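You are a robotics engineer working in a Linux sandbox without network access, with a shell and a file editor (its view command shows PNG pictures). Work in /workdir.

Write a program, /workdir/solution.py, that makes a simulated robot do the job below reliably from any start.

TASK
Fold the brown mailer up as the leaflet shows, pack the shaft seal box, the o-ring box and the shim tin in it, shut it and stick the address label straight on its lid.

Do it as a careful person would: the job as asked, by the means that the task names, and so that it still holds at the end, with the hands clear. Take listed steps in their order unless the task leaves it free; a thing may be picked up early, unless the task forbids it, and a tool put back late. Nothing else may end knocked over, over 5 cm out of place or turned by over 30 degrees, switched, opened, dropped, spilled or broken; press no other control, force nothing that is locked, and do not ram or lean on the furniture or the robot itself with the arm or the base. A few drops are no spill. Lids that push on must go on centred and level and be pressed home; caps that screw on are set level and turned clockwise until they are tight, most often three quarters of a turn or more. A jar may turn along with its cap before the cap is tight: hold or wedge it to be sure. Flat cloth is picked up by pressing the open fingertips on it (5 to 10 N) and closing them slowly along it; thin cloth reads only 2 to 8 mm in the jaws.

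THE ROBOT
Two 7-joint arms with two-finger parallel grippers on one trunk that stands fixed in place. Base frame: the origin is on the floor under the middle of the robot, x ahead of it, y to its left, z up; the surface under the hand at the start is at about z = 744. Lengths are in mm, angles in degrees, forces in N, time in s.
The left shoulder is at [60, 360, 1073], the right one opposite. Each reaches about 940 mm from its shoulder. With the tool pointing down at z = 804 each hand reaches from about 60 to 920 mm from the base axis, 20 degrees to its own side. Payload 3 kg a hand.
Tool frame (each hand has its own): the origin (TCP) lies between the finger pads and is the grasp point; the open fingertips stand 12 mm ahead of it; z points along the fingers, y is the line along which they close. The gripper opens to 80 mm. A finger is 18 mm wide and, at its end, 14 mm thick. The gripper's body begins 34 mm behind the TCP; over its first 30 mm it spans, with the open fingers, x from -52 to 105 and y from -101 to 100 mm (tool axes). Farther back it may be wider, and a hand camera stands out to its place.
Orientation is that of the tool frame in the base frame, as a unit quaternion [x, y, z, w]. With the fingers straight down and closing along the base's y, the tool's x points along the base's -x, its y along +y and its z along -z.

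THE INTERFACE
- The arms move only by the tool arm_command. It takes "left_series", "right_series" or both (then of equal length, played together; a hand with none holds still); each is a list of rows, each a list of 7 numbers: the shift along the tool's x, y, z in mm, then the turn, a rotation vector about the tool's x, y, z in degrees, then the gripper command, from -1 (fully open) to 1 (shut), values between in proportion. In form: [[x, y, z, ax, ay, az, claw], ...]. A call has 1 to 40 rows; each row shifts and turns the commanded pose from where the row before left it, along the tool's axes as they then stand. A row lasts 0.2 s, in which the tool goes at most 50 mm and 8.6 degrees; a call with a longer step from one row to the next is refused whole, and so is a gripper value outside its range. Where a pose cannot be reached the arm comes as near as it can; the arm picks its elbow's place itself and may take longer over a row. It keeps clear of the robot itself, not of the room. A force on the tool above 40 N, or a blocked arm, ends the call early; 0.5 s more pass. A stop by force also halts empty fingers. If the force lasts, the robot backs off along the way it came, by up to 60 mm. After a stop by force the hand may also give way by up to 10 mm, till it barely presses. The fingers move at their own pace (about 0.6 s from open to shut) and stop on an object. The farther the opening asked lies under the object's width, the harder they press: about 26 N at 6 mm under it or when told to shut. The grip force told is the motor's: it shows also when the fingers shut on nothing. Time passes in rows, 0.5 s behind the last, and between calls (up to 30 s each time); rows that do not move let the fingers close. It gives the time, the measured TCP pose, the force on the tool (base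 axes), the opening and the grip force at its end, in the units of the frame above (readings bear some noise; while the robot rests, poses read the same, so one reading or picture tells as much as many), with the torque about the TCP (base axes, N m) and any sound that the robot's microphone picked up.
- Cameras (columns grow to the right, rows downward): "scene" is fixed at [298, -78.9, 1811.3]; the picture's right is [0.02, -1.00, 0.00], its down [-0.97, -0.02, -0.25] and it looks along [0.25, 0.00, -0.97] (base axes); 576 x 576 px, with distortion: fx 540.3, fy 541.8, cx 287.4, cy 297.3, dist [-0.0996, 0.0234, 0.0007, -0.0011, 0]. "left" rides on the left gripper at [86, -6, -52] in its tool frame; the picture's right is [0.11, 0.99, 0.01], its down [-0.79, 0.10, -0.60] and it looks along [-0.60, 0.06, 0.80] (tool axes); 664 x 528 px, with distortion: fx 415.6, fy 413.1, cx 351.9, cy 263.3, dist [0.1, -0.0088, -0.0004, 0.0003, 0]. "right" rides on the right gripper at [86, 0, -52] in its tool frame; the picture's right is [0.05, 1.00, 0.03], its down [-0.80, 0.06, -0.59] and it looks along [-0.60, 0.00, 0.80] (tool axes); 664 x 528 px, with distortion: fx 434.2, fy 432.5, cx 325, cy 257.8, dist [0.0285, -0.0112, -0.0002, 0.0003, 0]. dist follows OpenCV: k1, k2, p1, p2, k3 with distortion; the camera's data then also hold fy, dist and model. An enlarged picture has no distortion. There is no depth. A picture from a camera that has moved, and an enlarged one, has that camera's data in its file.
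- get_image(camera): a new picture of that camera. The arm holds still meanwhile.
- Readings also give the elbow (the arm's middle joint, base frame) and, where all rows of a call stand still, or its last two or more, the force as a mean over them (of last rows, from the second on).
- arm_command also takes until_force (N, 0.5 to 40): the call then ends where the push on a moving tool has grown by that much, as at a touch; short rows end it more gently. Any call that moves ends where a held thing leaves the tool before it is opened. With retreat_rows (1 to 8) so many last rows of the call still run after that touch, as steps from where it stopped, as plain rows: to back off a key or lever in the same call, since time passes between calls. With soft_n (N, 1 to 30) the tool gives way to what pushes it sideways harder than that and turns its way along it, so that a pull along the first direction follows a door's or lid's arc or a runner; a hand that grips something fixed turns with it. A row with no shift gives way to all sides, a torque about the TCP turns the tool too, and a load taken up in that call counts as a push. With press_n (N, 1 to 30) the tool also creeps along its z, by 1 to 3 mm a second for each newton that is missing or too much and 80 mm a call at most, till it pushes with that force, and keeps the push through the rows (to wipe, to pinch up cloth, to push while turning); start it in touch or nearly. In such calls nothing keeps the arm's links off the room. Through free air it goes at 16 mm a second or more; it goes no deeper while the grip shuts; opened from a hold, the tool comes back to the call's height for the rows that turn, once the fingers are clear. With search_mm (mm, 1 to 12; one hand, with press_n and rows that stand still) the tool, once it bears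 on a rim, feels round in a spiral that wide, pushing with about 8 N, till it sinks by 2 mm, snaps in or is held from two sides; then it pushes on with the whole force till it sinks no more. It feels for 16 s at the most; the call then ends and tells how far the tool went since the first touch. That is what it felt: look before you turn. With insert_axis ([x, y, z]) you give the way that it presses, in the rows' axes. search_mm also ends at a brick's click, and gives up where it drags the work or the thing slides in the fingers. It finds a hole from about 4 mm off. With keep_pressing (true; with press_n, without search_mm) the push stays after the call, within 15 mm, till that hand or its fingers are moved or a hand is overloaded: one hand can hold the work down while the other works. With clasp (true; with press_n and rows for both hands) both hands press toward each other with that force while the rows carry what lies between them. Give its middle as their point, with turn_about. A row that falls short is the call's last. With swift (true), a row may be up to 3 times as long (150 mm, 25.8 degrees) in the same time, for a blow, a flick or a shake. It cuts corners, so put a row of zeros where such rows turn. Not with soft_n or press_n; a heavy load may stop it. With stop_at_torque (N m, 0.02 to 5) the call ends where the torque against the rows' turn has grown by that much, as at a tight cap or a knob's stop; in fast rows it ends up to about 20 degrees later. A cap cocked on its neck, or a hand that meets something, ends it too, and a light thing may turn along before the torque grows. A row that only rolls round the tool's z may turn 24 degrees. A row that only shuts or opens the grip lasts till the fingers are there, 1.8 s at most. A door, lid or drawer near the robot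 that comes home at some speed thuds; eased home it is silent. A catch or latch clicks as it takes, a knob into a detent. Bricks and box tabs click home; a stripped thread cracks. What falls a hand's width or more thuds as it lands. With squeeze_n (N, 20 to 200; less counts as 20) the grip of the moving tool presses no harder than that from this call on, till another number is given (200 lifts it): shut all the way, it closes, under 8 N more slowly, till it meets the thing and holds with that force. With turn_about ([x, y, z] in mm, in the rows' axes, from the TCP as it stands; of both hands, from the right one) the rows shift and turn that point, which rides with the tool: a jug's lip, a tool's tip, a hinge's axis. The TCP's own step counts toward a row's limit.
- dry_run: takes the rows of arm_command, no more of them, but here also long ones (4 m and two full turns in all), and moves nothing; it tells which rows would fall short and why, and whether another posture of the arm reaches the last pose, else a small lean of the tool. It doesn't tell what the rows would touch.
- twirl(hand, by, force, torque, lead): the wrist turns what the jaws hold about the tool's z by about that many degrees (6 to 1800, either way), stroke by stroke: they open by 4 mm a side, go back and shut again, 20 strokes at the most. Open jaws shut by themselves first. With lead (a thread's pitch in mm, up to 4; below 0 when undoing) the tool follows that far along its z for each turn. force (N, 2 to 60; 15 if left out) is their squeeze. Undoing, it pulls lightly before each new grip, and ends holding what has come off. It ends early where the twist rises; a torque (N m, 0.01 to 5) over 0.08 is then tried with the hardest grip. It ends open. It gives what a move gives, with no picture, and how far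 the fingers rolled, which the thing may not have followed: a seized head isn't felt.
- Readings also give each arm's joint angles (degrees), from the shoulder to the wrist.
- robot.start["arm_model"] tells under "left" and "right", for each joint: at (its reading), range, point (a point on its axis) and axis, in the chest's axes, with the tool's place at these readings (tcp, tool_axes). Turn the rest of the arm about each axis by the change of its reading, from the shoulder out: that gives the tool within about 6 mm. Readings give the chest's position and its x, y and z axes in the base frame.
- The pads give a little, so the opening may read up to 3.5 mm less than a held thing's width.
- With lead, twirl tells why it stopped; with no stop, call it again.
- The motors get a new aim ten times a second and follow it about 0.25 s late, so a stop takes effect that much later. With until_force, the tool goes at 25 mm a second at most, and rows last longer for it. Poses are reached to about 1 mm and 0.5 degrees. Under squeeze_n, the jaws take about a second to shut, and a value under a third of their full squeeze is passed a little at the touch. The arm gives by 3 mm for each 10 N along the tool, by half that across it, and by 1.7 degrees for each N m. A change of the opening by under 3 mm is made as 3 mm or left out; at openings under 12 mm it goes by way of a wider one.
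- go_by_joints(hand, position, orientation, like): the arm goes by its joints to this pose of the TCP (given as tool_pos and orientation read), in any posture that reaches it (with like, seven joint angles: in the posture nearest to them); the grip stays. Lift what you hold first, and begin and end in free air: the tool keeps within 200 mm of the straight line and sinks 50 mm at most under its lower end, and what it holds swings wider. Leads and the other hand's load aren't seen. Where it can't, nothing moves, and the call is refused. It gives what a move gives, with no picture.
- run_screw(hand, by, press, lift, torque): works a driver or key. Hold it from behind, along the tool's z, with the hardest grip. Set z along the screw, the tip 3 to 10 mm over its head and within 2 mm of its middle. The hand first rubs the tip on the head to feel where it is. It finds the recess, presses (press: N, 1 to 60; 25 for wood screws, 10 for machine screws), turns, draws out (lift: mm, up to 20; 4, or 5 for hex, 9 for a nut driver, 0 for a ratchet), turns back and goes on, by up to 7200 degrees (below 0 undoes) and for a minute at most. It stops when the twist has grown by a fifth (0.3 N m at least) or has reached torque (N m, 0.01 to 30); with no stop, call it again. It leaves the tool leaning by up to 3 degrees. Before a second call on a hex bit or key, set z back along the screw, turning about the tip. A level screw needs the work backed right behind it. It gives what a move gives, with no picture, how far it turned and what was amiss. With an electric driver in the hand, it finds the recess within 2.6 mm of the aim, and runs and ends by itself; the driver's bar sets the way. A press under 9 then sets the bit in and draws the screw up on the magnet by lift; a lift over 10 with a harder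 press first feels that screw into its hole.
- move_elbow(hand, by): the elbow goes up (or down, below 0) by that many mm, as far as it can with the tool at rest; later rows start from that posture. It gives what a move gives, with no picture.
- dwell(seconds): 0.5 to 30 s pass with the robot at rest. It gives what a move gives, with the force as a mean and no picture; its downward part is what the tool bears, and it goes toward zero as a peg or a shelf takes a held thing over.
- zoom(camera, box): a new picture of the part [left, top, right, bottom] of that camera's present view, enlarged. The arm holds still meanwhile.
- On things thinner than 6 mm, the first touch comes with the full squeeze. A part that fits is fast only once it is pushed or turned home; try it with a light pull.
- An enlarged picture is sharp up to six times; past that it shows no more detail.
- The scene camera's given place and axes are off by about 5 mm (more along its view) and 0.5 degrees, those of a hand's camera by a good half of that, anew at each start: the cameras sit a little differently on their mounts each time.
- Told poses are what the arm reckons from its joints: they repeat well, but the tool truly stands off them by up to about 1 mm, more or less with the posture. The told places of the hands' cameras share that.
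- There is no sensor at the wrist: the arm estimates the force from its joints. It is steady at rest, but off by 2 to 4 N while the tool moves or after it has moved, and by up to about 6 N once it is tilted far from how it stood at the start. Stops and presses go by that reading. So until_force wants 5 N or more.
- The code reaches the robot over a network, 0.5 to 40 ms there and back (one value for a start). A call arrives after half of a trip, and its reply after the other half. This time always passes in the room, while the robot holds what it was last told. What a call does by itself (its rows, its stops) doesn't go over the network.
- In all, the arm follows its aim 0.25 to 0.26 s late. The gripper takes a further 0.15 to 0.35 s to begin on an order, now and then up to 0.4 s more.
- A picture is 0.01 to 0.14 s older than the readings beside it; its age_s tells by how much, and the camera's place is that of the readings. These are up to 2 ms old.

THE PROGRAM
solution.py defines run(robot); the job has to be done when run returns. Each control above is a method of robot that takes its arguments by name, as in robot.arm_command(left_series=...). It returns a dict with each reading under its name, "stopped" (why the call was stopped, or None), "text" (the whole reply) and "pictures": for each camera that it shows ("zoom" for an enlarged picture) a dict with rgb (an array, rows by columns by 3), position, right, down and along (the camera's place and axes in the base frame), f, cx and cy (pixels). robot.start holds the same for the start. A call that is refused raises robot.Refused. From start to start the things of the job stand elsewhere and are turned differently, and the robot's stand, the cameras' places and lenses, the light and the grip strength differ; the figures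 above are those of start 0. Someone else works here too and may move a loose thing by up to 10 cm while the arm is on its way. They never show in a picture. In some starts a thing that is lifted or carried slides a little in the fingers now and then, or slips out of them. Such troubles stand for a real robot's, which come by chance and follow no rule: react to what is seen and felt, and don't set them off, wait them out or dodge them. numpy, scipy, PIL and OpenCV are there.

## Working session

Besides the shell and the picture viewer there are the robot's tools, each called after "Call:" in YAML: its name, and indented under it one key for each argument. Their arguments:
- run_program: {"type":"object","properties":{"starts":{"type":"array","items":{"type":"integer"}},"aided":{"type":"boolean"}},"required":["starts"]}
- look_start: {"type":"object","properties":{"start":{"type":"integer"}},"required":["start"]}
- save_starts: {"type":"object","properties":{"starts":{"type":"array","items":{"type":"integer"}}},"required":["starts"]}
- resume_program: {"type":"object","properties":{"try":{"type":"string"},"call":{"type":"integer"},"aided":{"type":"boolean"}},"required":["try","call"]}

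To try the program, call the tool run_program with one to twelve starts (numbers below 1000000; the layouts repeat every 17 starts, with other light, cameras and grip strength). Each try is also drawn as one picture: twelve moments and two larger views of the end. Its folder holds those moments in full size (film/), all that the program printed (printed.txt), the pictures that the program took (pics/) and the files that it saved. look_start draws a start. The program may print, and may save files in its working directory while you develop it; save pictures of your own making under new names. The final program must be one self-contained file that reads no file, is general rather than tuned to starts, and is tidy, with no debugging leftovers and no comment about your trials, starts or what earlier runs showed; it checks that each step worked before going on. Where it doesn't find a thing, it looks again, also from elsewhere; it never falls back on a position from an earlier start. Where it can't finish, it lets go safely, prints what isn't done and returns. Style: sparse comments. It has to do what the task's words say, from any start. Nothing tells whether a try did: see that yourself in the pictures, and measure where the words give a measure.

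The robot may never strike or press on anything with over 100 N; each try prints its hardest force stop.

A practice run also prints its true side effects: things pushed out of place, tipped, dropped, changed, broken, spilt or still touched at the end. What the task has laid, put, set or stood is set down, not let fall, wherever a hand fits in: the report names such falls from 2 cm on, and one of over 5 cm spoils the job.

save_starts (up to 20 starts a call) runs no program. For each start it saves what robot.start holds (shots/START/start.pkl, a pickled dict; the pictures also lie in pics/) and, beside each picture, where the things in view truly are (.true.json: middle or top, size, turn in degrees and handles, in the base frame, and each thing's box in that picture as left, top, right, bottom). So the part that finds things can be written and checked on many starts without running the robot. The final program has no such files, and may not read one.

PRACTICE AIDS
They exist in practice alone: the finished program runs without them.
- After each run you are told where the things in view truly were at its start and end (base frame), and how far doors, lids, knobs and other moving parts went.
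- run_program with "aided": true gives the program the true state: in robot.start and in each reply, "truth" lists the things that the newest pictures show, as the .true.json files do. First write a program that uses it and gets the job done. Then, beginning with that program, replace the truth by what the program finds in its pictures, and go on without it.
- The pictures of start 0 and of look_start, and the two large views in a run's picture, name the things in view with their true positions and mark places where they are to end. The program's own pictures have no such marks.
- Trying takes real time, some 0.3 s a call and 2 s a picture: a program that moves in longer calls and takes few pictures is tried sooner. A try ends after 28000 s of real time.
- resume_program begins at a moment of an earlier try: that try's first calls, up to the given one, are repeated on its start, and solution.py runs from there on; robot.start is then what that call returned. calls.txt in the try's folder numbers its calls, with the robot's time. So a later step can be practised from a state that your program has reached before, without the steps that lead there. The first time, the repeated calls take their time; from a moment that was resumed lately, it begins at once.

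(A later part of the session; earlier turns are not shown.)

```bash
cd /workdir && cat src/e_bench.py
```

```text
# ---------------------------------------------------------------- the bench

class Thing:
    """A part or the label: its size and, once it is found, the pose of the middle of its underside."""

    def __init__(self, name, colour, size, spread, period):
        self.name, self.colour, self.spread, self.period = name, colour, spread, period
        self.size = self.usual = np.array(size, float)
        self.T = self.grip = None

    def outline(self, size, T):
        length, width, height = size
        if self.period:
            return [(block(length, width, 0, height), T)]
        return [(disc(0.87 * width, -0.2, 0), up(T, height))]

    def body(self):
        length, width, height = self.size
        return [(block(length, width, 0, height, 20) if self.period else disc(width, 0, height), self.T)]

    def find(self, views, around, span, behind=(), lift=0.3):
        """Looks for it within `span` of a point of the surface that it lies on; the first view leads."""
        top = self.size[2] * Z
        yaws = np.arange(0, self.period or 1, 10)
        best = 0.5
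        for score, guess in search(views[0], self.colour, self.outline(self.size, pose(-top)), around + top,
                                   span, yaws, 2, 8 if self.period else 4, 5):
            x, share, count = fit(views, self.colour, lambda x: self.outline(x[4:], level(*x[:4])),
                                  np.r_[guess[:3] - top, guess[3], self.usual], np.r_[9, 9, lift, 15, self.spread],
                                  (8, 5, 3, 2), behind)
            if score > 0.1 and count > 25 and share > best and (np.abs(x[4:] - self.usual) < 10).all():
                best, self.T, self.size = share, level(*x[:4]), x[4:]
            if best > 0.75:
                break
        return best > 0.5


class Bench:
    """What is known of the work place, and the ways to look at it and to get about in it."""

    MIDDLE, SPAN = np.array([580.0, 50, 0]), (420, 650)

    def __init__(self, robot):
        self.robot, self.arms = robot, Arms(robot)
        self.mounts = {camera: np.zeros(6) for camera in ("scene", *HANDS)}
        self.white = {}
        self.scene = View("scene", robot.start["pictures"]["scene"], np.zeros(6), np.zeros((0, 4)))
        self.z, self.M, self.table = 744.0, None, None
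        self.folds = {name: 0.0 for name in list(PANELS)[1:]}
        self.doubtful = {}  # the ranges of folds that may be far from where they were last seen
        self.parts = [Thing("o-ring box", greenness, (69, 45, 17), (4, 3, 0.7), 180),
                      Thing("shaft seal box", purpleness, (51, 51, 18), (3, 3, 0.7), 90),
                      Thing("shim tin", tinness, (47, 47, 17), (3, 3, 0.7), 0)]
        self.loose, self.carried = list(self.parts), None
        self.label = Thing("address label", paleness, (60, 85, 0.2), (0.7, 0.7, 0.001), 180)

    def mailer(self):
        return [] if self.M is None else mailer_body(self.M, self.folds)

    def part_bodies(self, but=None):
        return [slab for part in self.loose if part.T is not None and part is not but for slab in part.body()]

    def screens(self):
        return self.mailer() + [self.arms.fixtures["leaflet"]]

    def depth(self, points):
        return apply(inv(self.table), points)[..., 0]

    # Looking

    def view(self, camera, around=None, radius=290):
        if camera == "scene" and around is not None:
            uv = self.scene.project(around + radius * np.vstack([np.eye(3), -X, -Y]) * [1, 1, 0.7])
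            side = min(np.ptp(uv, axis=0).max() + 10, self.scene.size.min())
            corner = np.clip((uv.min(0) + uv.max(0) - side) / 2, 0, self.scene.size - side).astype(int)
            box = np.r_[corner, corner + int(side)].tolist()
            picture = self.robot.zoom(camera=camera, box=box)["pictures"]["zoom"]
        else:
            picture = self.robot.get_image(camera=camera)["pictures"][camera]
        view = View(camera, picture, self.mounts[camera], np.vstack([self.arms.balls(h)[0] for h in HANDS]))
        if camera in self.white:
            view.rgb /= self.white[camera]
        else:
            self.balance(view)
        return view

    def balance(self, view):
        bare = np.array([(x, y, self.z) for x in range(440, 740, 12) for y in range(-250, 600, 12)])
        colour = view.usual_colour(bare[~view.covered(self.mailer(), bare, True)])
        self.white[view.camera] = self.white.get(view.camera, 1) * colour
        view.rgb /= colour

    def overview(self):
        for h in HANDS:
            s = OUTWARD[h]
            self.travel(h, hand((480, 480 * s, 1070), (-0.8, 0.6 * s)))
        self.arms.move({h: [hand((200, 760 * s, 1070), (-0.34, 0.94 * s))] for h, s in OUTWARD.items()})
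        view = self.view("scene")
        self.arms.move({h: [hand((480, 480 * s, 1070), (-0.5, 0.87 * s))] for h, s in OUTWARD.items()})
        return view

    def search_mailer(self, view):
        (score, x), = search(view, brownness, mailer_body(pose(), self.folds), self.MIDDLE + (self.z + 1.5) * Z,
                             np.add(self.SPAN, 100), np.arange(-180, 180, 4), 5, 20)
        return level(*x) if score > 0.35 else None

    def fit_mailer(self, views, M, folds):
        names = list(self.folds)

        def build(x):
            return mailer_body(level(x[0], x[1], self.z + 1.5, x[2]), dict(zip(names, x[3:])))

        spread = [3 if abs(folds[name]) > 3 else 0.6 for name in names]
        x, share, count = fit(views, brownness, build, [*M[:2, 3], yaw_of(M), *folds.values()], [20, 20, 10, *spread],
                              behind=[*self.part_bodies(), *self.arms.fixtures.values()])
        return share * min(1, count / 80), level(x[0], x[1], self.z + 1.5, x[2]), dict(zip(names, x[3:]))

    def explain(self, views, M, doubtful):
        """Fits the mailer as it should be, and again if other angles of the doubtful folds look likelier."""
        first = share, M, folds = self.fit_mailer(views, M, self.folds)
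        for name, (low, high) in doubtful.items():
            angle = scan(views, M, folds, name, np.r_[folds[name], np.arange(low, high, 4)])
            if abs(angle - folds[name]) > 5:
                folds = {**folds, name: angle}
        second = first if folds is first[2] else self.fit_mailer(views, M, folds)
        return second if second[0] > share - 0.015 else first

    def look(self):
        """Brings the mailer's pose and folds up to date."""
        views = [self.view(camera, apply(self.M, (0, 60, 0))) for camera in self.mounts]
        fits = [self.explain(views, self.M, self.doubtful)]
        if fits[0][0] < 0.75:
            views.append(self.view("scene"))
            loose = {name: (angle - 40, angle + 41) for name, angle in self.folds.items() if abs(angle) > 3}
            for start in (fits[0][1], self.search_mailer(views[-1])):
                if start is not None:
                    fits.append(self.explain(views, start, {**loose, **self.doubtful}))
        share, M, folds = max(fits, key=lambda found: found[0])
        if share < 0.45:
            raise Trouble("the mailer is not seen as expected")
        self.M, self.doubtful = M, {}
        self.folds.update(folds)

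    def gaze(self, point, camera, lean, distance):
        """A hand pose from which its camera looks at the point."""
        return hand(point, camera, lean * unit(camera), (86 - 0.5 * distance, 0, 0.866 * distance - 52))

    def ready(self, h):
        centre = self.MIDDLE + self.z * Z if self.M is None else apply(self.M, (0, 40, 30))
        return self.gaze(centre, (-0.2, OUTWARD[h]), 22, 500)

    def stand_back(self):
        for h in HANDS:
            self.travel(h, self.ready(h), 80)

    def survey(self):
        wide = self.overview()
        self.M = self.search_mailer(wide)
        for h in HANDS:
            if self.M is None:
                self.travel(h, self.gaze(self.MIDDLE + self.z * Z, (0, OUTWARD[h]), -10, 560))
                self.M = self.search_mailer(self.view(h))
                self.travel(h, self.ready(h))
        if self.M is None:
            raise Trouble("the blank is not found")
        self.balance(wide)
        self.calibrate(wide)
        self.table, free = find_table(wide, self.z)
        self.arms.fixtures["leaflet"] = (block(330, 1600, -20, 0, 200),
                                         self.table @ pose(free * X, rot(Y, -54)) @ pose(165 * X))
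        self.travel("left", self.gaze((590, 490, self.z), (-0.7, 0.7), -25, 480))
        self.bare = [wide, self.view("left")]
        self.stand_back()
        for part in self.parts:
            if not part.find([wide], self.MIDDLE + self.z * Z, self.SPAN, self.screens()):
                self.hunt(part, 0)
        if not self.label.find([wide], self.MIDDLE + (self.z + 75) * Z, self.SPAN, self.screens()):
            self.hunt(self.label, 75)
        ends = [wide.plan(self.label.T, np.arange(-40, 41, 5), way * np.arange(55, 90, 5))[0] for way in (1, -1)]
        if np.median(ends[0]) > np.median(ends[1]):
            self.label.T = self.label.T @ level(0, 0, 0, 180)
        self.note_feeder()
        self.first_places = [part.T for part in self.parts]

    def note_feeder(self):
        self.arms.fixtures["feeder"] = (block(122, 122, -75, 2, 50), self.label.T @ pose(39 * Y))
        self.arms.fixtures["label"] = (block(60, 85, -5, 2, 50), self.label.T)

    def calibrate(self, wide):
        """Fits the table's height and each camera's offset on its mount to views of the flat blank."""
        centre = apply(self.M, (0, 60, 0))
        self.stand_back()
        views = [wide] + [self.view(camera, centre) for camera in self.mounts]
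        for h, s in OUTWARD.items():
            for camera, lean, distance in (((-1, 0), -20, 380), ((0, s), -10, 280), ((0.9, 0.44 * s), -15, 340)):
                self.arms.go(h, self.gaze(centre, camera, lean, distance), rest=1)
                views.append(self.view(h))
            self.travel(h, self.ready(h))

        def mounts(x):
            return dict(zip(self.mounts, x[4:].reshape(3, 6)))

        x, share, _ = fit(views, brownness, lambda x: mailer_body(level(*x[:4]), {}),
                          np.r_[self.M[:3, 3], yaw_of(self.M), np.zeros(18)],
                          np.r_[20, 20, 20, 10, np.repeat([6, 0.5, 3, 0.3, 3, 0.3], 3)], (20, 10, 4, 2, 2),
                          mounts=mounts)
        if share < 0.8:
            raise Trouble("the views of the blank do not agree")
        self.M, self.mounts = level(*x[:4]), mounts(x)
        self.z = self.arms.table = x[2] - 1.5

    def hunt(self, thing, height):
        """Looks for a thing all over the table, with one camera after the other."""
        middle = self.MIDDLE + (self.z + height) * Z
        if thing.find([self.overview()], middle, self.SPAN, self.screens()):
            return
        for h, x, y in (("left", -120, 300), ("left", 130, 300), ("left", -50, 0), ("right", -20, -320)):
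            self.travel(h, self.gaze(middle + [x, y, 0], (-1, OUTWARD[h]), -20, 400), 80)
            found = thing.find([self.view(h)], middle, self.SPAN, self.screens())
            self.travel(h, self.ready(h))
            if found:
                return
        raise Trouble(f"the {thing.name} is not found")

    # Getting about

    def travel(self, h, goal, gap=None, mm=45, tries=3):
        """Takes a hand to a pose in free air, round whatever is in the way."""
        arms, start, body = self.arms, self.arms.aim[h], self.mailer() + self.part_bodies()
        gap = arms.gap[h] if gap is None else gap
        ways = [[goal]]
        for height in (max(start[2, 3], goal[2, 3]), self.z + 170, self.z + 290):
            a, b = (up(T, max(0, height - T[2, 3])) for T in (start, goal))
            ways += [[a, b, goal], [shift(a, -40, 80 * OUTWARD[h]), shift(b, -40, 80 * OUTWARD[h]), goal]]
        ways += [[self.ready(h), goal], [a, self.ready(h), b, goal]]
        ways += [[back(start, 50)] + way for way in ways]
        if arms.chain[h].slack(arms.joints(h)) < 0:
            arms.relax(h, body)
        try:
            arms.go(h, arms.choose(h, ways, max(gap, arms.gap[h]), body), gap=gap, mm=mm)
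        except OutOfReach:
            if tries == 1 or not arms.relax(h, body):
                raise
            self.travel(h, goal, gap, mm, tries - 1)
        arms.relax(h, body)

    def footprint(self, frames):
        points = np.vstack([apply(T, slab.edge[::7]) for slab, T in mailer_body(pose(), self.folds)])
        return np.array([np.c_[apply(M, points), np.zeros(len(points))] for M in frames])

    def rate(self, places, moments, limit=np.inf):
        """How awkward the moments are with the mailer at each place."""
        outline = self.footprint(places)
        floor = np.array([self.depth(apply(M, PANELS["floor"][3].corners)).min() for M in places])
        cost = ((25 - clearance(outline, self.arms.fixtures.values())).clip(0) / 4) ** 2 + ((20 - floor).clip(0) / 6) ** 2
        cost += 1.5 * sum(clearance(outline, part.body()) < 30 for part in self.loose)
        for poses, gaps in moments:
            alive = cost < cost.min() + limit
            cost[alive] += self.arms.strain({h: places[alive] @ T for h, T in poses.items()}, gaps)[0]
            cost[~alive] += limit
        return cost

    def best_place(self, moments, places=None):
        if places is None:
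            places = [level(x, y, self.z + 1.5, yaw) for x in range(380, 640, 30) for y in range(-110, 280, 30)
                      for yaw in (-120, -105, -90, -75, -60)] + [self.M]
        places = np.array(places)
        cost = self.rate(places, moments, 25)
        cost += [np.linalg.norm(M[:3, 3] - self.M[:3, 3]) / 100 + (wrap(yaw_of(M) + 90) / 20) ** 2
                 - 2 * np.allclose(M, self.M) for M in places]
        return places[cost.argmin()], cost.min()

    def route(self, goal):
        """Poses along which the mailer slides to the goal, clear of the fixtures and on the table."""
        middle = pose(50 * Y)
        a, b = (self.M @ middle)[:3, 3], (goal @ middle)[:3, 3]
        turn = wrap(yaw_of(goal) - yaw_of(self.M))
        best = (np.inf, None)
        for bulge in [(x, y, 0) for x in range(-90, 91, 30) for y in range(-60, 151, 30)]:
            length = np.linalg.norm(b - a) + 2 * np.linalg.norm(bulge)
            if 0.03 * length > best[0]:
                continue
            frames = [level(*(a + t * (b - a) + np.sin(np.pi * t) * np.array(bulge)),
                            yaw_of(self.M) + turn * t * t * (3 - 2 * t)) @ inv(middle)
                      for t in np.linspace(0, 1, 4 + int(length / 25 + abs(turn) / 6))]
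            room = clearance(self.footprint(frames), self.arms.fixtures.values())
            wanted = np.minimum(min(35, room[-1]), room[0] + 4 * np.arange(len(room)))
            brink = 95 - self.depth([apply(M, 50 * Y) for M in frames]).min()
            cost = max(0, (wanted - room).max()) + max(0, brink) + 0.03 * length
            if cost < best[0]:
                best = (cost, frames)
        return np.array(best[1])

    # Handling the parts

    def grasp(self, part):
        """The easiest grip on a part: its cost, the hand's pose and the opening."""
        turns = {180: (0, 180), 90: (0, 90, 180, 270), 0: range(0, 360, 20)}[part.period]
        options = []
        for turn in turns:
            width = part.size[0 if part.period and turn % 180 else 1]
            T = part.T @ hand((part.size[2] - 8) * Z, cs(turn))
            awkward = self.arms.strain({"left": T[None]}, {"left": 80})[0][0] - T[:3, 0] @ [-1.5, 1, 0]
            for play in (16, 9):
                room = clearance(hand_balls(T[None], width + play), self.mailer() + self.part_bodies(part))[0]
                options.append((awkward + max(0, 6 - room) ** 2 - play / 4, T, width, min(80, width + play)))
        return min(options, key=lambda option: option[0])

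    def pick(self, part):
        arms, h = self.arms, "left"
        self.travel("right", self.ready("right"), 80)
        for _ in range(4):
            _, T, _, gap = self.grasp(part)
            self.travel(h, up(T, 80), 80)
            was = part.T[:3, 3] * [1, 1, 0] + self.z * Z
            if not part.find([self.view(h)], was, (170, 170), self.screens()):
                self.hunt(part, 0)
            elif np.linalg.norm(part.T[:3, 3] - was) < 15:
                break
        _, T, width, gap = self.grasp(part)
        self.travel(h, up(T, 80), gap)
        arms.go(h, up(T, 20))
        arms.go(h, T, mm=7)
        arms.go(h, gap=0, rest=6, squeeze_n=20)
        if abs(arms.width(h) + 1.5 - width) > 5:
            raise Trouble(f"the {part.name} is not gripped")
        self.carried, part.grip = part, inv(part.T) @ T

    def bring(self, way, **how):
        part, width = self.carried, self.arms.width("left")
        self.arms.go("left", way, **how)
        if self.arms.width("left") < width - 6:
            self.release()
            raise Trouble(f"the {part.name} slipped out")

    def release(self):
        self.arms.go("left", gap=self.arms.width("left") + 9, rest=3, squeeze_n=200)
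        self.carried = None

    def set_down(self, goal):
        part = self.carried
        start, end = self.arms.aim["left"], goal @ part.grip
        swept = np.c_[np.linspace(start[:2, 3], end[:2, 3], 20), np.tile([self.z + 60, 45], (20, 1))]
        height = max(start[2, 3], end[2, 3] + (30 if clearance(swept[None], self.mailer())[0] > 0 else 90))
        self.bring([up(T, height - T[2, 3]) for T in (start, end)] + [up(end, 10)], mm=25)
        self.bring(up(end, 0.5), mm=4)
        self.release()
        part.T = goal
        self.arms.go("left", up(end, 70), mm=25)

    def make_room(self, balls, margin):
        """Moves the parts that lie near the balls to free spots on the left."""
        balls = balls.reshape(1, -1, 4)
        unmoved = list(self.loose)
        while blocking := [part for part in unmoved if clearance(balls, part.body())[0] < margin]:
            part = min(blocking, key=lambda part: self.grasp(part)[0])
            unmoved.remove(part)
            self.pick(part)
            self.set_down(self.free_spot(part, balls[0], margin))

    def free_spot(self, part, balls, margin):
        spots = np.array([(x, y, self.z) for x in range(320, 800, 20) for y in range(200, 600, 20)])
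        spots = spots[self.depth(spots) > 75]
        rings = np.vstack([np.c_[r * np.transpose(cs(np.arange(0, 360, 20))), np.zeros(18)] for r in (35, 70)])
        patch = spots[:, None] + rings
        known = [(Slab([(-60, -60), (60, -60), (60, 60), (-60, 60)], 0, 30, 50), T) for T in self.first_places]
        free = np.zeros(patch.shape[:2], bool)
        for view in self.bare:
            tint = np.log(view.sample(view.rgb, patch))
            plain = (np.abs(tint[..., 1]) < 0.5) & (tint[..., 2] - tint[..., 0] < 0.15)
            free |= view.sees(patch) & (plain | view.covered(known, patch, True))
        cost = 150.0 * (~free).sum(1)
        around = np.c_[spots + 9 * Z, np.full(len(spots), 45)][:, None]
        room = apart(around, balls[None, balls[:, 2] - balls[:, 3] < self.z + 20 + margin])
        cost += 20 * (margin + 5 - room).clip(0) - np.minimum(room, 140) - 0.3 * spots[:, 1]
        cost += 20 * (32 - clearance(around, self.part_bodies(part) + list(self.arms.fixtures.values()))).clip(0)
        cost += 0.3 * np.linalg.norm(spots - part.T[:3, 3], axis=1)
        cost += 10 * self.arms.strain({"left": [pose(spot - part.T[:3, 3]) @ self.arms.aim["left"] for spot in spots]},
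                                      {"left": 80})[0]
        return pose(spots[cost.argmin()], part.T[:3, :3])

    def clear_for(self, route, moments, margin=20):
        hands = [hand_balls((route[-1] @ T)[None], gaps[h])[0] for poses, gaps in moments for h, T in poses.items()]
        outline = self.footprint(route).reshape(-1, 4) + [0, 0, 0, margin - 15]
        self.make_room(np.vstack([outline, *hands]), 15)


class Crew:
    """Both hands at work on one side of the mailer: 1 for its right, -1 for its left."""

    def __init__(self, bench, side):
        self.bench, self.side = bench, side
        self.hands = HANDS[::-side]
        self.held = None

    def play(self, script):
        for role, way, how in script:
            if role is None:
                self.bench.look()
                continue
            how = dict(how)
            frame = self.held if role == HOLDER and self.held is not None else self.bench.M
            way = None if way is None else frame @ mirrored(way, self.side)
            if how.pop("free", False):
                self.held = None
            if how.pop("far", False):
                self.bench.travel(self.hands[role], way[0], **how)
            else:
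                self.bench.arms.go(self.hands[role], way, **how)

    def take(self, grip, script, later=()):
        """Takes the mailer at grip() and carries it to where the script and some later moments are easiest."""
        bench, holder = self.bench, self.hands[HOLDER]
        moments = key_moments([hold(grip(), gap=0)] + script, self.side) + list(later)
        place, _ = bench.best_place(moments)
        bench.clear_for(bench.route(place), moments)
        self.rest(WORKER)
        self.play([hold(back(grip(), 70), gap=44, far=True), LOOK])
        self.grip, self.front = grip(), bench.folds["front"]
        self.play([hold([back(self.grip, 70), self.grip], mm=25), hold(gap=0, rest=3)])
        if not 1 < bench.arms.width(holder) < 14:
            raise Trouble("the mailer's wall is not gripped")
        self.held = bench.M
        if np.abs(np.concatenate(step(bench.M, place))).max() > 5:
            tools = bench.route(place) @ mirrored(self.grip, self.side)
            bench.arms.go(holder, [*up(tools, 3), tools[-1]], mm=12, deg=3)
            self.held = bench.M = place
            self.rest(WORKER)
        bench.look()

    def rest(self, role):
        self.bench.travel(self.hands[role], self.bench.ready(self.hands[role]), 80)

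    @contextmanager
    def folding(self, expected):
        """Afterwards, stands back and measures the folds; `expected` gives each one's usual angle and its range."""
        try:
            yield
        finally:
            self.bench.doubtful.update({name: angles[1:] for name, angles in expected.items() if angles[1:]})
        self.bench.folds.update({name: angles[0] for name, angles in expected.items()})
        for role in (WORKER, HOLDER)[:1 if self.held is not None else 2]:
            self.rest(role)
        self.bench.look()
```

```bash
cd /workdir && cat src/f_job.py
```

```text
# ---------------------------------------------------------------- the job

def require(condition, failure):
    if not condition:
        raise Trouble(failure)


def slide(bench, route):
    """Slides the flat blank, caged between two fingertips, as far along the route as one cage reaches."""
    arms, options = bench.arms, []
    cameras = [cs(angle) for angle in range(0, 360, 30)]

    def worth(cost):
        count = np.argmax(np.r_[cost, np.inf] > max(16, min(cost[0] + 4, 25)))
        return count - 0.1 * cost[:max(count, 1)].mean(), count

    for cage in CAGES:
        tips = {}
        for h, corner in zip(HANDS, cage):
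            tips[h] = corner, max(cameras, key=lambda camera: worth(
                arms.strain({h: route @ cage_tip(corner, camera, 2)}, {h: 0})[0]
                + 3 - 3 * OUTWARD[h] * route[:, 1, :2] @ camera))
        tools = {h: route @ cage_tip(*tips[h], 2) for h in HANDS}
        cost = arms.strain(tools, dict.fromkeys(HANDS, 0))[0]
        cost += 60 * (0.6 - unit((tools["left"] - tools["right"])[:, :3, 3])[:, 1]).clip(0)
        options.append((worth(cost), tips))
    (_, count), tips = max(options, key=lambda option: option[0])
    require(count > 1, "there is no way to slide the blank")

    def at(frames, play, height):
        return {h: up(np.reshape(frames, (-1, 4, 4)) @ cage_tip(*tips[h], play), height) for h in HANDS}

    bench.make_room(np.vstack([hand_balls(T, 0) for T in at(route[:count], 7, 0).values()]), 12)
    bench.stand_back()
    for h, T in at(route[0], 7, 90).items():
        bench.travel(h, T[0], 0)
    bench.look()
    if np.abs(np.concatenate(step(bench.M, route[0]))).max() > 6:
        return
    arms.move(at(bench.M, 7, 12), mm=30)
    arms.move(at(bench.M, 7, 1.2), mm=3, rest=1)
    arms.move(at([bench.M, *route[1:count]], 2, 1.2), mm=5, deg=2)
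    bench.M = route[count - 1]
    arms.move(at(bench.M, 6, 2), mm=3)
    arms.move(at(bench.M, 6, 110), mm=30)
    bench.look()


def raise_front_wall(bench):
    script = front_script(128)
    plans = []
    for side in (1, -1):
        lip = pose((55 * side, -121.5, 0))
        places = [bench.table @ level(-25, y, 1.5, yaw) @ inv(lip) for y in range(-300, 400, 20)
                  for yaw in (-100, -90, -80)]
        moments = key_moments(script, side)
        plans.append((*bench.best_place(moments, [M for M in places if M[1, 3] > -130]), side, lip, moments))
    goal, _, side, lip, moments = min(plans, key=lambda plan: plan[1])
    for _ in range(6):
        offset, turn = step(bench.M, goal)
        if np.linalg.norm(offset) < 15 and abs(turn[2]) < 5 and -35 < bench.depth((bench.M @ lip)[:3, 3]) < -18:
            break
        route = bench.route(goal)
        bench.clear_for(route, moments, 40)
        slide(bench, route)
    else:
        raise Trouble("the blank does not come to the table's edge")
    crew = Crew(bench, side)
    bench.stand_back()
    with crew.folding({"front": (75, 0, 110)}):
        crew.play(script)
    require(bench.folds["front"] > 60, "the front wall does not stand")


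def easier_crew(bench, grip, script):
    costs = {side: bench.best_place(key_moments([hold(grip)] + script, side))[1]
             + bench.rate(bench.M[None], key_moments([hold([back(grip, 70), grip])], side))[0] for side in (1, -1)}
    return Crew(bench, min(costs, key=costs.get))


def raise_back_wall(bench):
    folds = bench.folds
    plan = back_lift_script(folds["front"]) + back_over_script(42, 156)
    crew = easier_crew(bench, front_grip(folds["front"]), plan)
    if folds["back"] < 25:
        crew.take(lambda: front_grip(folds["front"]), plan)
        with crew.folding({"back": (40, 0, 90)}):
            crew.play(back_lift_script(crew.front))
        require(folds["back"] > 25, "the back wall did not come up")
    with crew.folding({"back": (88, 20, 125), "lid": (4, -15, 50), "front": (folds["front"], 40, 110),
                       ("back ear", 1): (-14,), ("back ear", -1): (-14,)}):
        crew.play(back_over_script(min(folds["back"], 80), 156 if folds["back"] < 65 else 159))
    require(80 < folds["back"] < 108, "the back wall does not stand")


def fold_side(bench, side):
    folds, crew = bench.folds, Crew(bench, side)
    second = folds["rim", -side] > 75
    if folds["rim", side] > 75 and folds["side", side] > 82:
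        return
    foot, front = (-94, 90) if second else (-226, 87)
    plan = ear_script(-1, 88) + ear_script(1, 88) + side_script(front, foot) + roll_script(48)
    crew.take(lambda: front_grip(folds["front"]), plan + (lid_back_script(4) if second else lid_forward_script(4)))
    crew.play([hold(arc(front_grip, crew.front, front) + [up(front_grip(front), -4)], mm=5, rest=1)])
    folds["front"] = front
    with crew.folding({"back": (87, 66, 100), "lid": (-12 if second else 4, -35, 25), "tuck": (5, -20, 30),
                       ("front ear", side): (84, 0, 130), ("back ear", side): (84, -16, 130)}):
        if second and folds["lid"] > -6:
            crew.play(lid_back_script(folds["lid"]))
            folds["lid"] = -12
        for end, name, wall in ((-1, "front ear", min(front, 89)), (1, "back ear", min(folds["back"], 90))):
            if folds[name, side] < 65:
                crew.play(ear_script(end, wall))
        if not second:
            crew.play(lid_forward_script(folds["lid"]))
    require(min(folds["front ear", side], folds["back ear", side]) > 65, "an ear is not folded in")
    if folds["side", side] < 28:
        with crew.folding({("side", side): (48, 0, 95)}):
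            crew.play(side_script(front, foot))
        require(folds["side", side] > 28, "the side wall did not come up")
    with crew.folding({"front": (90,), "back": (88,), ("front ear", side): (90,), ("back ear", side): (90,),
                       ("side", side): (90, 30, 95)}):
        bench.arms.heard = ""
        crew.play((roll_script if folds["liner", side] < 35 else reroll_script)(folds["side", side]))
        folds.update({("side", side): 51, ("rim", side): 45, ("liner", side): 65})
        for gap in (9, 8, 10, 8.5):
            if "click" not in bench.arms.heard:
                crew.play(lock_script(gap))
        crew.play([work(gap=40), work(astride(12, 120))])
        require("click" in bench.arms.heard, "the side wall's tabs did not click home")
        folds.update({(name, side): 90 for name in ("side", "rim", "liner")})
        crew.play(leave(front_grip(90)))
    require(folds["side", side] > 82, "the side wall is not locked")


def lid_angle(folds):
    return folds["lid"] + folds["back"] - 88


def crease_tuck(bench):
    folds = bench.folds

    def script():
        return tuck_script(lid_angle(folds), folds["tuck"], 142 if folds["tuck"] < 40 else 150)

    crew = easier_crew(bench, SIDE_GRIP, script())
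    crew.take(lambda: SIDE_GRIP, script())
    with crew.folding({"lid": (-72, -105, 10), "tuck": (78, 0, 125)}):
        crew.play([hold(up(SIDE_GRIP, -4))] + script() + leave(SIDE_GRIP))
    require(folds["tuck"] > 65 and folds["lid"] < -50, "the tuck flap is not creased")


def crease_wing(bench, side):
    folds, crew = bench.folds, Crew(bench, side)

    def script():
        return wing_script(lid_angle(folds), 160 if folds["wing", side] < 40 else 165)

    crew.take(lambda: UPRIGHT_GRIP, [hold([SIDE_GRIP, UPRIGHT_GRIP])] * (side > 0) + script())
    with crew.folding({"lid": (folds["lid"], -105, -40), ("wing", side): (88, 0, 125)}):
        crew.play([hold(up(UPRIGHT_GRIP, -4))] + script() + leave(UPRIGHT_GRIP))
    require(folds["wing", side] > 80, "a wing of the lid is not creased")


def pack(bench, part):
    rings, seal, tin = bench.parts
    slots = {rings: (31, 6, 0), seal: (-27, 56.5 - seal.size[:2].mean() / 2, 4),
             tin: (-27, 55.5 - seal.size[:2].mean() - tin.size[1] / 2, 4)}
    x, y, play = slots[part]
    bench.pick(part)
    start = part.T @ part.grip
    over = hand((x, y - play, 95))
    height = bench.z + 125
    bench.bring(up(start, 30), mm=25)
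    turn = np.mean([90 + wrap(yaw_of(T) - 90) for T in (start, bench.M @ over)])
    aside = hand(apply(bench.M, (-150, -60, 110)), cs(turn))
    bench.bring([up(start, height - start[2, 3]), aside, bench.M @ over], mm=35)
    bench.look()
    bench.bring(bench.M @ np.array([over, hand((x, y - play, 36))]), mm=20)
    bench.bring(bench.M @ np.array([hand((x, y - play, 21.5)), hand((x, y, 21.5))]), mm=5, rest=1)
    bench.release()
    bench.arms.go("left", bench.M @ np.array([hand((x, y, 80)), hand((x, 0, 130))]), mm=25)
    bench.arms.go("left", bench.gaze(bench.M[:3, 3], -bench.M[:2, 1], -22, 260), gap=80)
    require(part.find([bench.view("left")], apply(bench.M, 1.5 * Z), (130, 130), bench.mailer(), 3),
            f"the {part.name} is not seen in the mailer")
    require((np.abs(apply(inv(bench.M), part.T[:3, 3])[:2]) < (70, 45)).all(), f"the {part.name} is not in the mailer")
    bench.loose.remove(part)


def shut_lid(bench):
    folds, crew = bench.folds, Crew(bench, 1)
    side, swivel = label_reach(bench)
    crew.take(lambda: SIDE_GRIP, shut_script(lid_angle(folds)), key_moments(label_script(swivel), side))
    with crew.folding({"lid": (90, -70, 92), "back": (90,), "tuck": (90,), ("wing", 1): (90,), ("wing", -1): (90,)}):
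        crew.play([hold(up(SIDE_GRIP, -4))] + shut_script(lid_angle(folds)))
    require(folds["lid"] + folds["back"] > 177, "the lid is not shut")


def label_reach(bench):
    """Which side's hand fetches the label, and how far it turns about its closing line to reach the feeder."""
    swivels, options = np.arange(0, 56, 5), []
    for side, h in ((1, "right"), (-1, "left")):
        chain, cost = bench.arms.chain[h], swivels / 10 - side
        for y, z, away in ((-28, 7, 0), (-28, 7, 50), (0, 100, 0)):
            tools = mirrored([back(label_hand(0, y, z, swivel), away) for swivel in swivels], side)
            q, miss = chain.solve(bench.label.T @ tools)
            balls = chain.balls(q, 46)
            room = np.minimum(clearance(balls, [bench.arms.fixtures["stand"]]), apart(balls, bench.arms.chain[OTHER[h]].shoulder))
            cost += (18 - chain.slack(q)).clip(0) + (45 - q[:, 3]).clip(0) + miss + (25 - room).clip(0)
        options.append((cost.min(), side, swivels[cost.argmin()]))
    return min(options)[1:]


def peel_label(bench):
    arms, label = bench.arms, bench.label
    bench.stand_back()
    before, views = label.T, []
    for camera in ((0, -1), (-1, -0.5)):
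        bench.travel("right", bench.gaze(before[:3, 3], camera, 0, 230), 80)
        views.append(bench.view("right"))
    require(label.find(views, before[:3, 3], (170, 170), lift=3), "the label is not on its feeder")
    if label.T[:3, 0] @ before[:3, 0] < 0:
        label.T = label.T @ level(0, 0, 0, 180)
    bench.note_feeder()
    label.grip = side, swivel = label_reach(bench)
    h = HANDS[::-side][WORKER]

    def at(y, z):
        return label.T @ mirrored(label_hand(0, y, z, swivel), side)[0]

    if h == "left":
        bench.travel("right", hand((330, -720, 1070), (-0.34, -0.94)))
    bench.travel(h, up(back(at(-28, 7), 50), 10), 46)
    del arms.fixtures["label"]
    feeder = arms.fixtures.pop("feeder")
    try:
        arms.go(h, [back(at(-28, 7), 40), at(-28, 7)], mm=12)
        for gap, y, z in ((12, -28, 7), (12, -23, 14), (0, -23, 14)):
            arms.go(h, at(y, z), gap=gap, mm=4, rest=3)
        arms.go(h, at(-3, 64), mm=5, rest=1)
        bench.carried = label
        arms.go(h, at(0, 110), mm=25)
    finally:
        arms.fixtures["feeder"] = feeder


def stick_label(bench):
    label = bench.label
    if bench.carried is not label:
        peel_label(bench)
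    side, swivel = label.grip
    Crew(bench, side).play(label_script(swivel))
    bench.carried = None
    bench.stand_back()
    bench.look()
    top = apply(bench.M, (20, 0, 64.5))
    bench.travel("right", bench.gaze(top, (0, -1), -15, 240), 80)
    require(label.find([bench.view(h) for h in HANDS[::-1]], top, (120, 120), lift=1), "the label is not on the lid")


def let_go(bench, keep=None):
    arms = bench.arms
    if bench.carried in bench.parts:
        bench.set_down(bench.carried.T)
    if keep is None or bench.carried is not keep:
        for h in HANDS:
            if arms.gap[h] == 0 and arms.width(h) > 1:
                arms.go(h, gap=arms.width(h) + 20, rest=3, squeeze_n=200)
        bench.stand_back()


def plan(bench):
    return [("find the things", Bench.survey),
            ("raise the front wall", raise_front_wall),
            ("raise the back wall", raise_back_wall),
            ("fold and lock the right side", fold_side, 1),
            ("fold and lock the left side", fold_side, -1),
            ("crease the tuck flap", crease_tuck),
            ("crease the left wing", crease_wing, -1),
            ("crease the right wing", crease_wing, 1),
            *[(f"pack the {part.name}", pack, part) for part in bench.parts],
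            ("shut the lid", shut_lid),
            ("stick the label on", stick_label)]


def persist(bench, name, action, *details):
    """Tries a step until it works, or the same thing has gone wrong three times."""
    troubles = []
    while len(troubles) < 9 and all(troubles.count(trouble) < 3 for trouble in troubles):
        try:
            if troubles:
                let_go(bench, bench.label)
                if bench.table is not None:
                    bench.look()
            return action(bench, *details)
        except (Trouble, ValueError, bench.robot.Refused) as trouble:
            print(f"Trying to {name}: {trouble}")
            troubles.append(str(trouble))
    raise Stuck


def run(robot):
    bench = Bench(robot)
    steps = plan(bench)
    try:
        while steps:
            persist(bench, *steps[0])
            steps.pop(0)
    except Stuck:
        print("Not done:", "; ".join(name for name, *_ in steps))
    with suppress(Stuck):
        persist(bench, "let go", let_go)
```

```bash
cd /workdir && cat src/c_vision.py
```

```text
# ---------------------------------------------------------------- vision

def brownness(rgb):
    red, green = np.log(rgb[..., 0] / rgb[..., 1]), np.log(rgb[..., 1] / rgb[..., 2])
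    return np.clip(np.minimum(red + green, 3 * np.minimum(red, green) + 0.15) / 0.52, 0, 1)


def without_print(image):
    return cv2.morphologyEx(np.clip(image, 0, 1), cv2.MORPH_CLOSE, np.ones((13, 13)))


def purpleness(rgb):
    red, green, blue = np.log(rgb + 0.04).transpose(2, 0, 1)
    return without_print(np.minimum(red + blue - 2 * green, 2 * (red - green)) / 0.55 - 0.1)


def greenness(rgb):
    red, green, blue = np.log(rgb + 0.04).transpose(2, 0, 1)
    return without_print(np.minimum(green - red, 2 * (green - blue)) / 0.5 - 0.1)


def paleness(rgb):
    return np.clip(rgb[..., 0], 0, 1.6)


def tinness(rgb):
    """High on the tin's cream top, low on its blue rim."""
    return 3 * np.clip(np.log(rgb[..., 0] / rgb[..., 2]), -0.2, 0.08) + 0.55 * np.clip(rgb[..., 2], 0.6, 1.1)


class View:
    """An undistorted picture, its colours given as multiples of the table's."""

    def __init__(self, camera, picture, mount, balls):
        self.camera, self.balls = camera, balls
        axes = np.column_stack([picture[k] for k in ("right", "down", "along")])
        self.told = pose(picture["position"], Rotation.from_matrix(axes).as_matrix())
        self.C = self.told @ nudge(mount)
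        self.f = np.array([picture["f"], picture.get("fy", picture["f"])])
        self.centre = np.array([picture["cx"], picture["cy"]])
        rgb = np.asarray(picture["rgb"], np.float32) + 4
        self.size = np.array(rgb.shape[1::-1])
        if picture.get("dist") is not None:
            K = np.array([[self.f[0], 0, self.centre[0]], [0, self.f[1], self.centre[1]], [0, 0, 1]])
            maps = cv2.initUndistortRectifyMap(K, np.array(picture["dist"]), None, K, rgb.shape[1::-1], cv2.CV_32F)
            rgb = cv2.remap(rgb, *maps, cv2.INTER_LINEAR, borderMode=cv2.BORDER_REPLICATE)
        self.rgb = cv2.GaussianBlur(rgb, (0, 0), 0.6)

    def usual_colour(self, points):
        seen = points[self.sees(points)]
        return np.median(self.sample(self.rgb, seen) if len(seen) > 30 else self.rgb.reshape(-1, 3), 0)

    def project(self, points):
        P = apply(inv(self.C), points)
        return P[..., :2] / np.maximum(P[..., 2:], 1) * self.f + self.centre

    def sample(self, image, points):
        uv = self.project(points).astype(np.float32)
        out = cv2.remap(image, uv.reshape(len(uv), -1, 2), None, cv2.INTER_LINEAR, borderMode=cv2.BORDER_REPLICATE)
        return out.reshape(uv.shape[:-1] + image.shape[2:])

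    def sees(self, points):
        """Which points lie in the picture and are not hidden by the robot."""
        uv = self.project(points)
        rays = unit(points - self.C[:3, 3])
        balls = self.balls[:, :3] - self.C[:3, 3]
        tangent = (balls ** 2).sum(1) - (self.balls[:, 3] + 3) ** 2
        hidden = rays @ balls[tangent > 0].T > np.sqrt(tangent[tangent > 0])
        return ((uv > 8) & (uv < self.size - 9)).all(-1) & ~hidden.any(-1)

    def plan(self, frame, xs, ys):
        """The picture laid on a plane, indexed by x and y, and where it is seen."""
        grid = apply(frame, np.stack(np.meshgrid(xs, ys, [0], indexing="ij"), -1)[:, :, 0])
        return self.sample(self.rgb, grid), self.sees(grid)

    def contour(self, body):
        """Points on each slab's outline in this view: the slab's number, the point, the way out."""
        eye, rows = self.C[:3, 3], []
        for k, (slab, T) in enumerate(body):
            sight = apply(inv(T), eye) - slab.edge
            on = (sight * slab.side).sum(1) * (sight * slab.face).sum(1) < 0
            out = unit(np.cross(np.cross(slab.side[on], slab.face[on]), sight[on]))
            out *= np.sign((out * (slab.side + slab.face)[on]).sum(1))[:, None]
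            rows.append((np.full(on.sum(), k), apply(T, slab.edge[on]), out @ T[:3, :3].T))
        index, points, out = map(np.concatenate, zip(*rows))
        seen = self.sees(points)
        return index[seen], points[seen], out[seen]

    def covered(self, body, points, through=False):
        """Which points lie behind the body; with `through`, also those in front of it."""
        eye = self.C[:3, 3]
        if through:
            points = eye + 5 * (points - eye)
        hidden = np.zeros(points.shape[:-1], bool)
        for slab, T in body:
            hidden |= slab.hides(apply(inv(T), eye), apply(inv(T), points))
        return hidden

    def edges(self, body, image, reach, behind=()):
        """How far outside the body's outline the image steps down, point by point."""
        index, points, out = self.contour(body)
        free = ~self.covered(body, points + 0.3 * out, True) & ~self.covered(body, points + 4 * out, True)
        free &= ~self.covered(behind, points)
        index, points, out = index[free], points[free], out[free]
        pixel = np.linalg.norm(points - self.C[:3, 3], axis=1) / self.f[0]
        if not len(points):
            return index, points, out, pixel, pixel, pixel
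        n = int(min(reach / np.median(pixel), 60)) + 4
        offsets = np.arange(-n, n + 1) * pixel[:, None]
        profile = self.sample(image, points[:, None] + offsets[..., None] * out[:, None])
        drop = (profile[:, :-4] + profile[:, 1:-3] - profile[:, 3:-1] - profile[:, 4:]) / 2
        best = 1 + (drop * (1 - 0.4 * np.abs(np.linspace(-1, 1, 2 * n - 3))))[:, 1:-1].argmax(1)
        a, b, c = (drop[np.arange(len(best)), best + i] for i in (-1, 0, 1))
        found = best + 2 - n + np.clip((c - a) / np.maximum(4 * b - 2 * a - 2 * c, 1e-6), -1, 1)
        return index, points, out, found * pixel, b, pixel


def fit(views, colour, build, guess, spread, reaches=(12, 6, 3, 2), behind=(), mounts=None):
    """Moves the body build(x) onto its outline in the views.

    Gives x, the share of the outline that was found where it should be, and the outline's seen points.
    With mounts(x), the cameras' own offsets are fitted too.
    """
    guess, spread = np.array(guess, float), np.array(spread, float)
    images = [colour(view.rgb) for view in views]

    def cameras(x):
        return [view.told @ nudge(mounts(x)[view.camera]) if mounts else view.C for view in views]

    def scaled(body):
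        return np.array([T * np.r_[slab.corners.max(0) - slab.corners.min(0), 1] for slab, T in body])

    def residuals(x):
        frames = scaled(build(x))
        return np.concatenate([np.einsum("ni,nij,nj->n", plane @ inv(C), frames[index], local)
                               for C, (index, local, plane) in zip(cameras(x), marks)])

    x = guess.copy()
    for reach in reaches:
        body, marks, strength, noise = build(x), [], [], []
        inverse = np.linalg.inv(scaled(body))
        for view, image, view.C in zip(views, images, cameras(x)):
            index, points, out, offset, drop, pixel = view.edges(body, image, reach, behind)
            local = np.einsum("nij,nj->ni", inverse[index], np.c_[points, np.ones(len(points))])
            marks.append((index, local, np.c_[out, -(out * points).sum(1) - offset] @ view.C))
            strength.append(np.clip((drop - 0.1) / 0.2, 0, 1))
            noise.append(0.5 + 0.5 * pixel)
        strength, noise = np.concatenate(strength), np.concatenate(noise)
        if len(noise) < 12:
            return guess, 0.0, 0
        r = residuals(x)
        J = np.transpose([(residuals(x + 0.01 * e) - r) / 0.01 for e in np.eye(len(x))])
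        change = np.zeros(len(x))
        for scale in (reach, reach / 2, reach / 4, reach / 4):
            w = strength / (2 * noise) ** 2 / (1 + ((r + J @ change) / np.maximum(scale, noise)) ** 2) ** 2
            change = np.linalg.solve(J.T * w @ J + np.diag(spread ** -2), (guess - x) / spread ** 2 - J.T * w @ r)
        x += change
    return x, np.mean((strength > 0.3) & (np.abs(r + J @ change) < 1 + noise)), len(noise)


def search(view, colour, body, around, span, yaws, mm, margin, count=1):
    """The likeliest level poses of a body within `span` of a point, with their scores, best first."""
    xs, ys = (np.arange(-v, v, mm) for v in span)
    rgb, seen = view.plan(pose(around), xs, ys)
    image = np.where(seen, colour(rgb) - 0.5, 0).astype(np.float32)
    eye, scores = view.C[:3, 3] - around, []
    for yaw in yaws:
        shadows = [apply(level(0, 0, 0, yaw) @ T, slab.corners) - eye for slab, T in body]
        shadows = [(eye - P * eye[2] / P[:, 2:])[:, [1, 0]] / mm for P in shadows]
        n = int(np.abs(np.vstack(shadows)).max() + margin / mm) + 2
        mask = np.ones((2 * n + 1, 2 * n + 1), np.uint8)
        for P in shadows:
            cv2.fillConvexPoly(mask, cv2.convexHull(np.round(8 * (P + n)).astype(np.int32)), 0, shift=3)
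        inside = cv2.dilate(mask, None) == 0
        ring = (mask > 0) & (cv2.distanceTransform(mask, cv2.DIST_L2, 3) <= margin / mm)
        scores.append(cv2.filter2D(image, -1, inside / inside.sum() - ring / ring.sum(),
                                   borderType=cv2.BORDER_CONSTANT))
    best, which, found = np.max(scores, 0), np.argmax(scores, 0), []
    for _ in range(count):
        i, j = np.unravel_index(best.argmax(), best.shape)
        found.append((float(best[i, j]), np.r_[around + [xs[i], ys[j], 0], yaws[which[i, j]]]))
        cv2.circle(best, (int(j), int(i)), int(30 / mm), -1, -1)
    return found


def find_table(view, z):
    """The table's frame, on its front edge with x pointing inward, and how deep it is free."""
    xs, ys, lines = np.arange(190, 1050, 2), np.arange(-350, 560, 8), []
    for yaw in np.arange(-25, 25.1, 0.5):
        rgb, seen = view.plan(level(0, 0, z, yaw), xs, ys)
        seen &= np.subtract.outer(xs * cs(yaw)[0], ys * cs(yaw)[1]) > 190
        shade = np.log(rgb) @ [[0.33, 2, 1], [0.33, -2, 1], [0.33, 0, -2]]
        rise = np.clip(shade[3:] - shade[:-3], -0.08, 0.08) * (seen[3:] & seen[:-3])[..., None]
        front = np.linalg.norm(rise[:, ys > -150].mean(1), axis=1) * (xs[3:] < 520)
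        lines.append((front.max(), yaw, front, rise))
    top, yaw, front, rise = max(lines, key=lambda line: line[0])
    near = np.flatnonzero((front > 0.6 * top) & (np.abs(xs[3:] - xs[3 + front.argmax()]) < 25))
    edge = xs[near[-1]]
    rear = cv2.dilate(np.linalg.norm(cv2.blur(rise, (5, 1)), axis=2), np.ones((3, 1)))
    rear = cv2.erode(rear, np.ones((1, 28)), borderValue=0).max(1) * (xs[3:] > edge + 300)
    return level(0, 0, z, yaw) @ pose(edge * X), xs[np.argmax(rear > 0.5 * rear.max())] - edge


def scan(views, M, folds, name, angles):
    """The angle at which one fold, with all that hangs on it, best explains the pictures."""
    moving = [name]
    for other, panel in PANELS.items():
        if panel[0] in moving:
            moving.append(other)
    scores = np.zeros(len(angles))
    for i, angle in enumerate(angles):
        body = mailer_body(M, {**folds, name: angle})
        for view in views:
            _, points, out = view.contour([part for part, other in zip(body, PANELS) if other in moving])
            if len(points):
                rgb = view.sample(view.rgb, points[:, None] + np.arange(-4.5, 5, 1.5)[:, None] * out[:, None])
                contrast = np.abs(np.log(rgb[:, 3:-1] / rgb[:, 1:-3])).max((1, 2))
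                shown, free = ~view.covered(body, points + 0.5 * out), ~view.covered(body, points + 4 * out, True)
                brown = brownness(rgb) > 0.45
                scores[i] += (shown * (np.clip(contrast / 0.25, 0, 1) - 0.5)).sum()
                scores[i] -= 1.5 * (~brown[:, :3].any(1) | free & brown[:, -2:].all(1)).sum()
    return float(angles[np.argmax(scores - 0.05 * np.abs(angles - folds[name]))])
```

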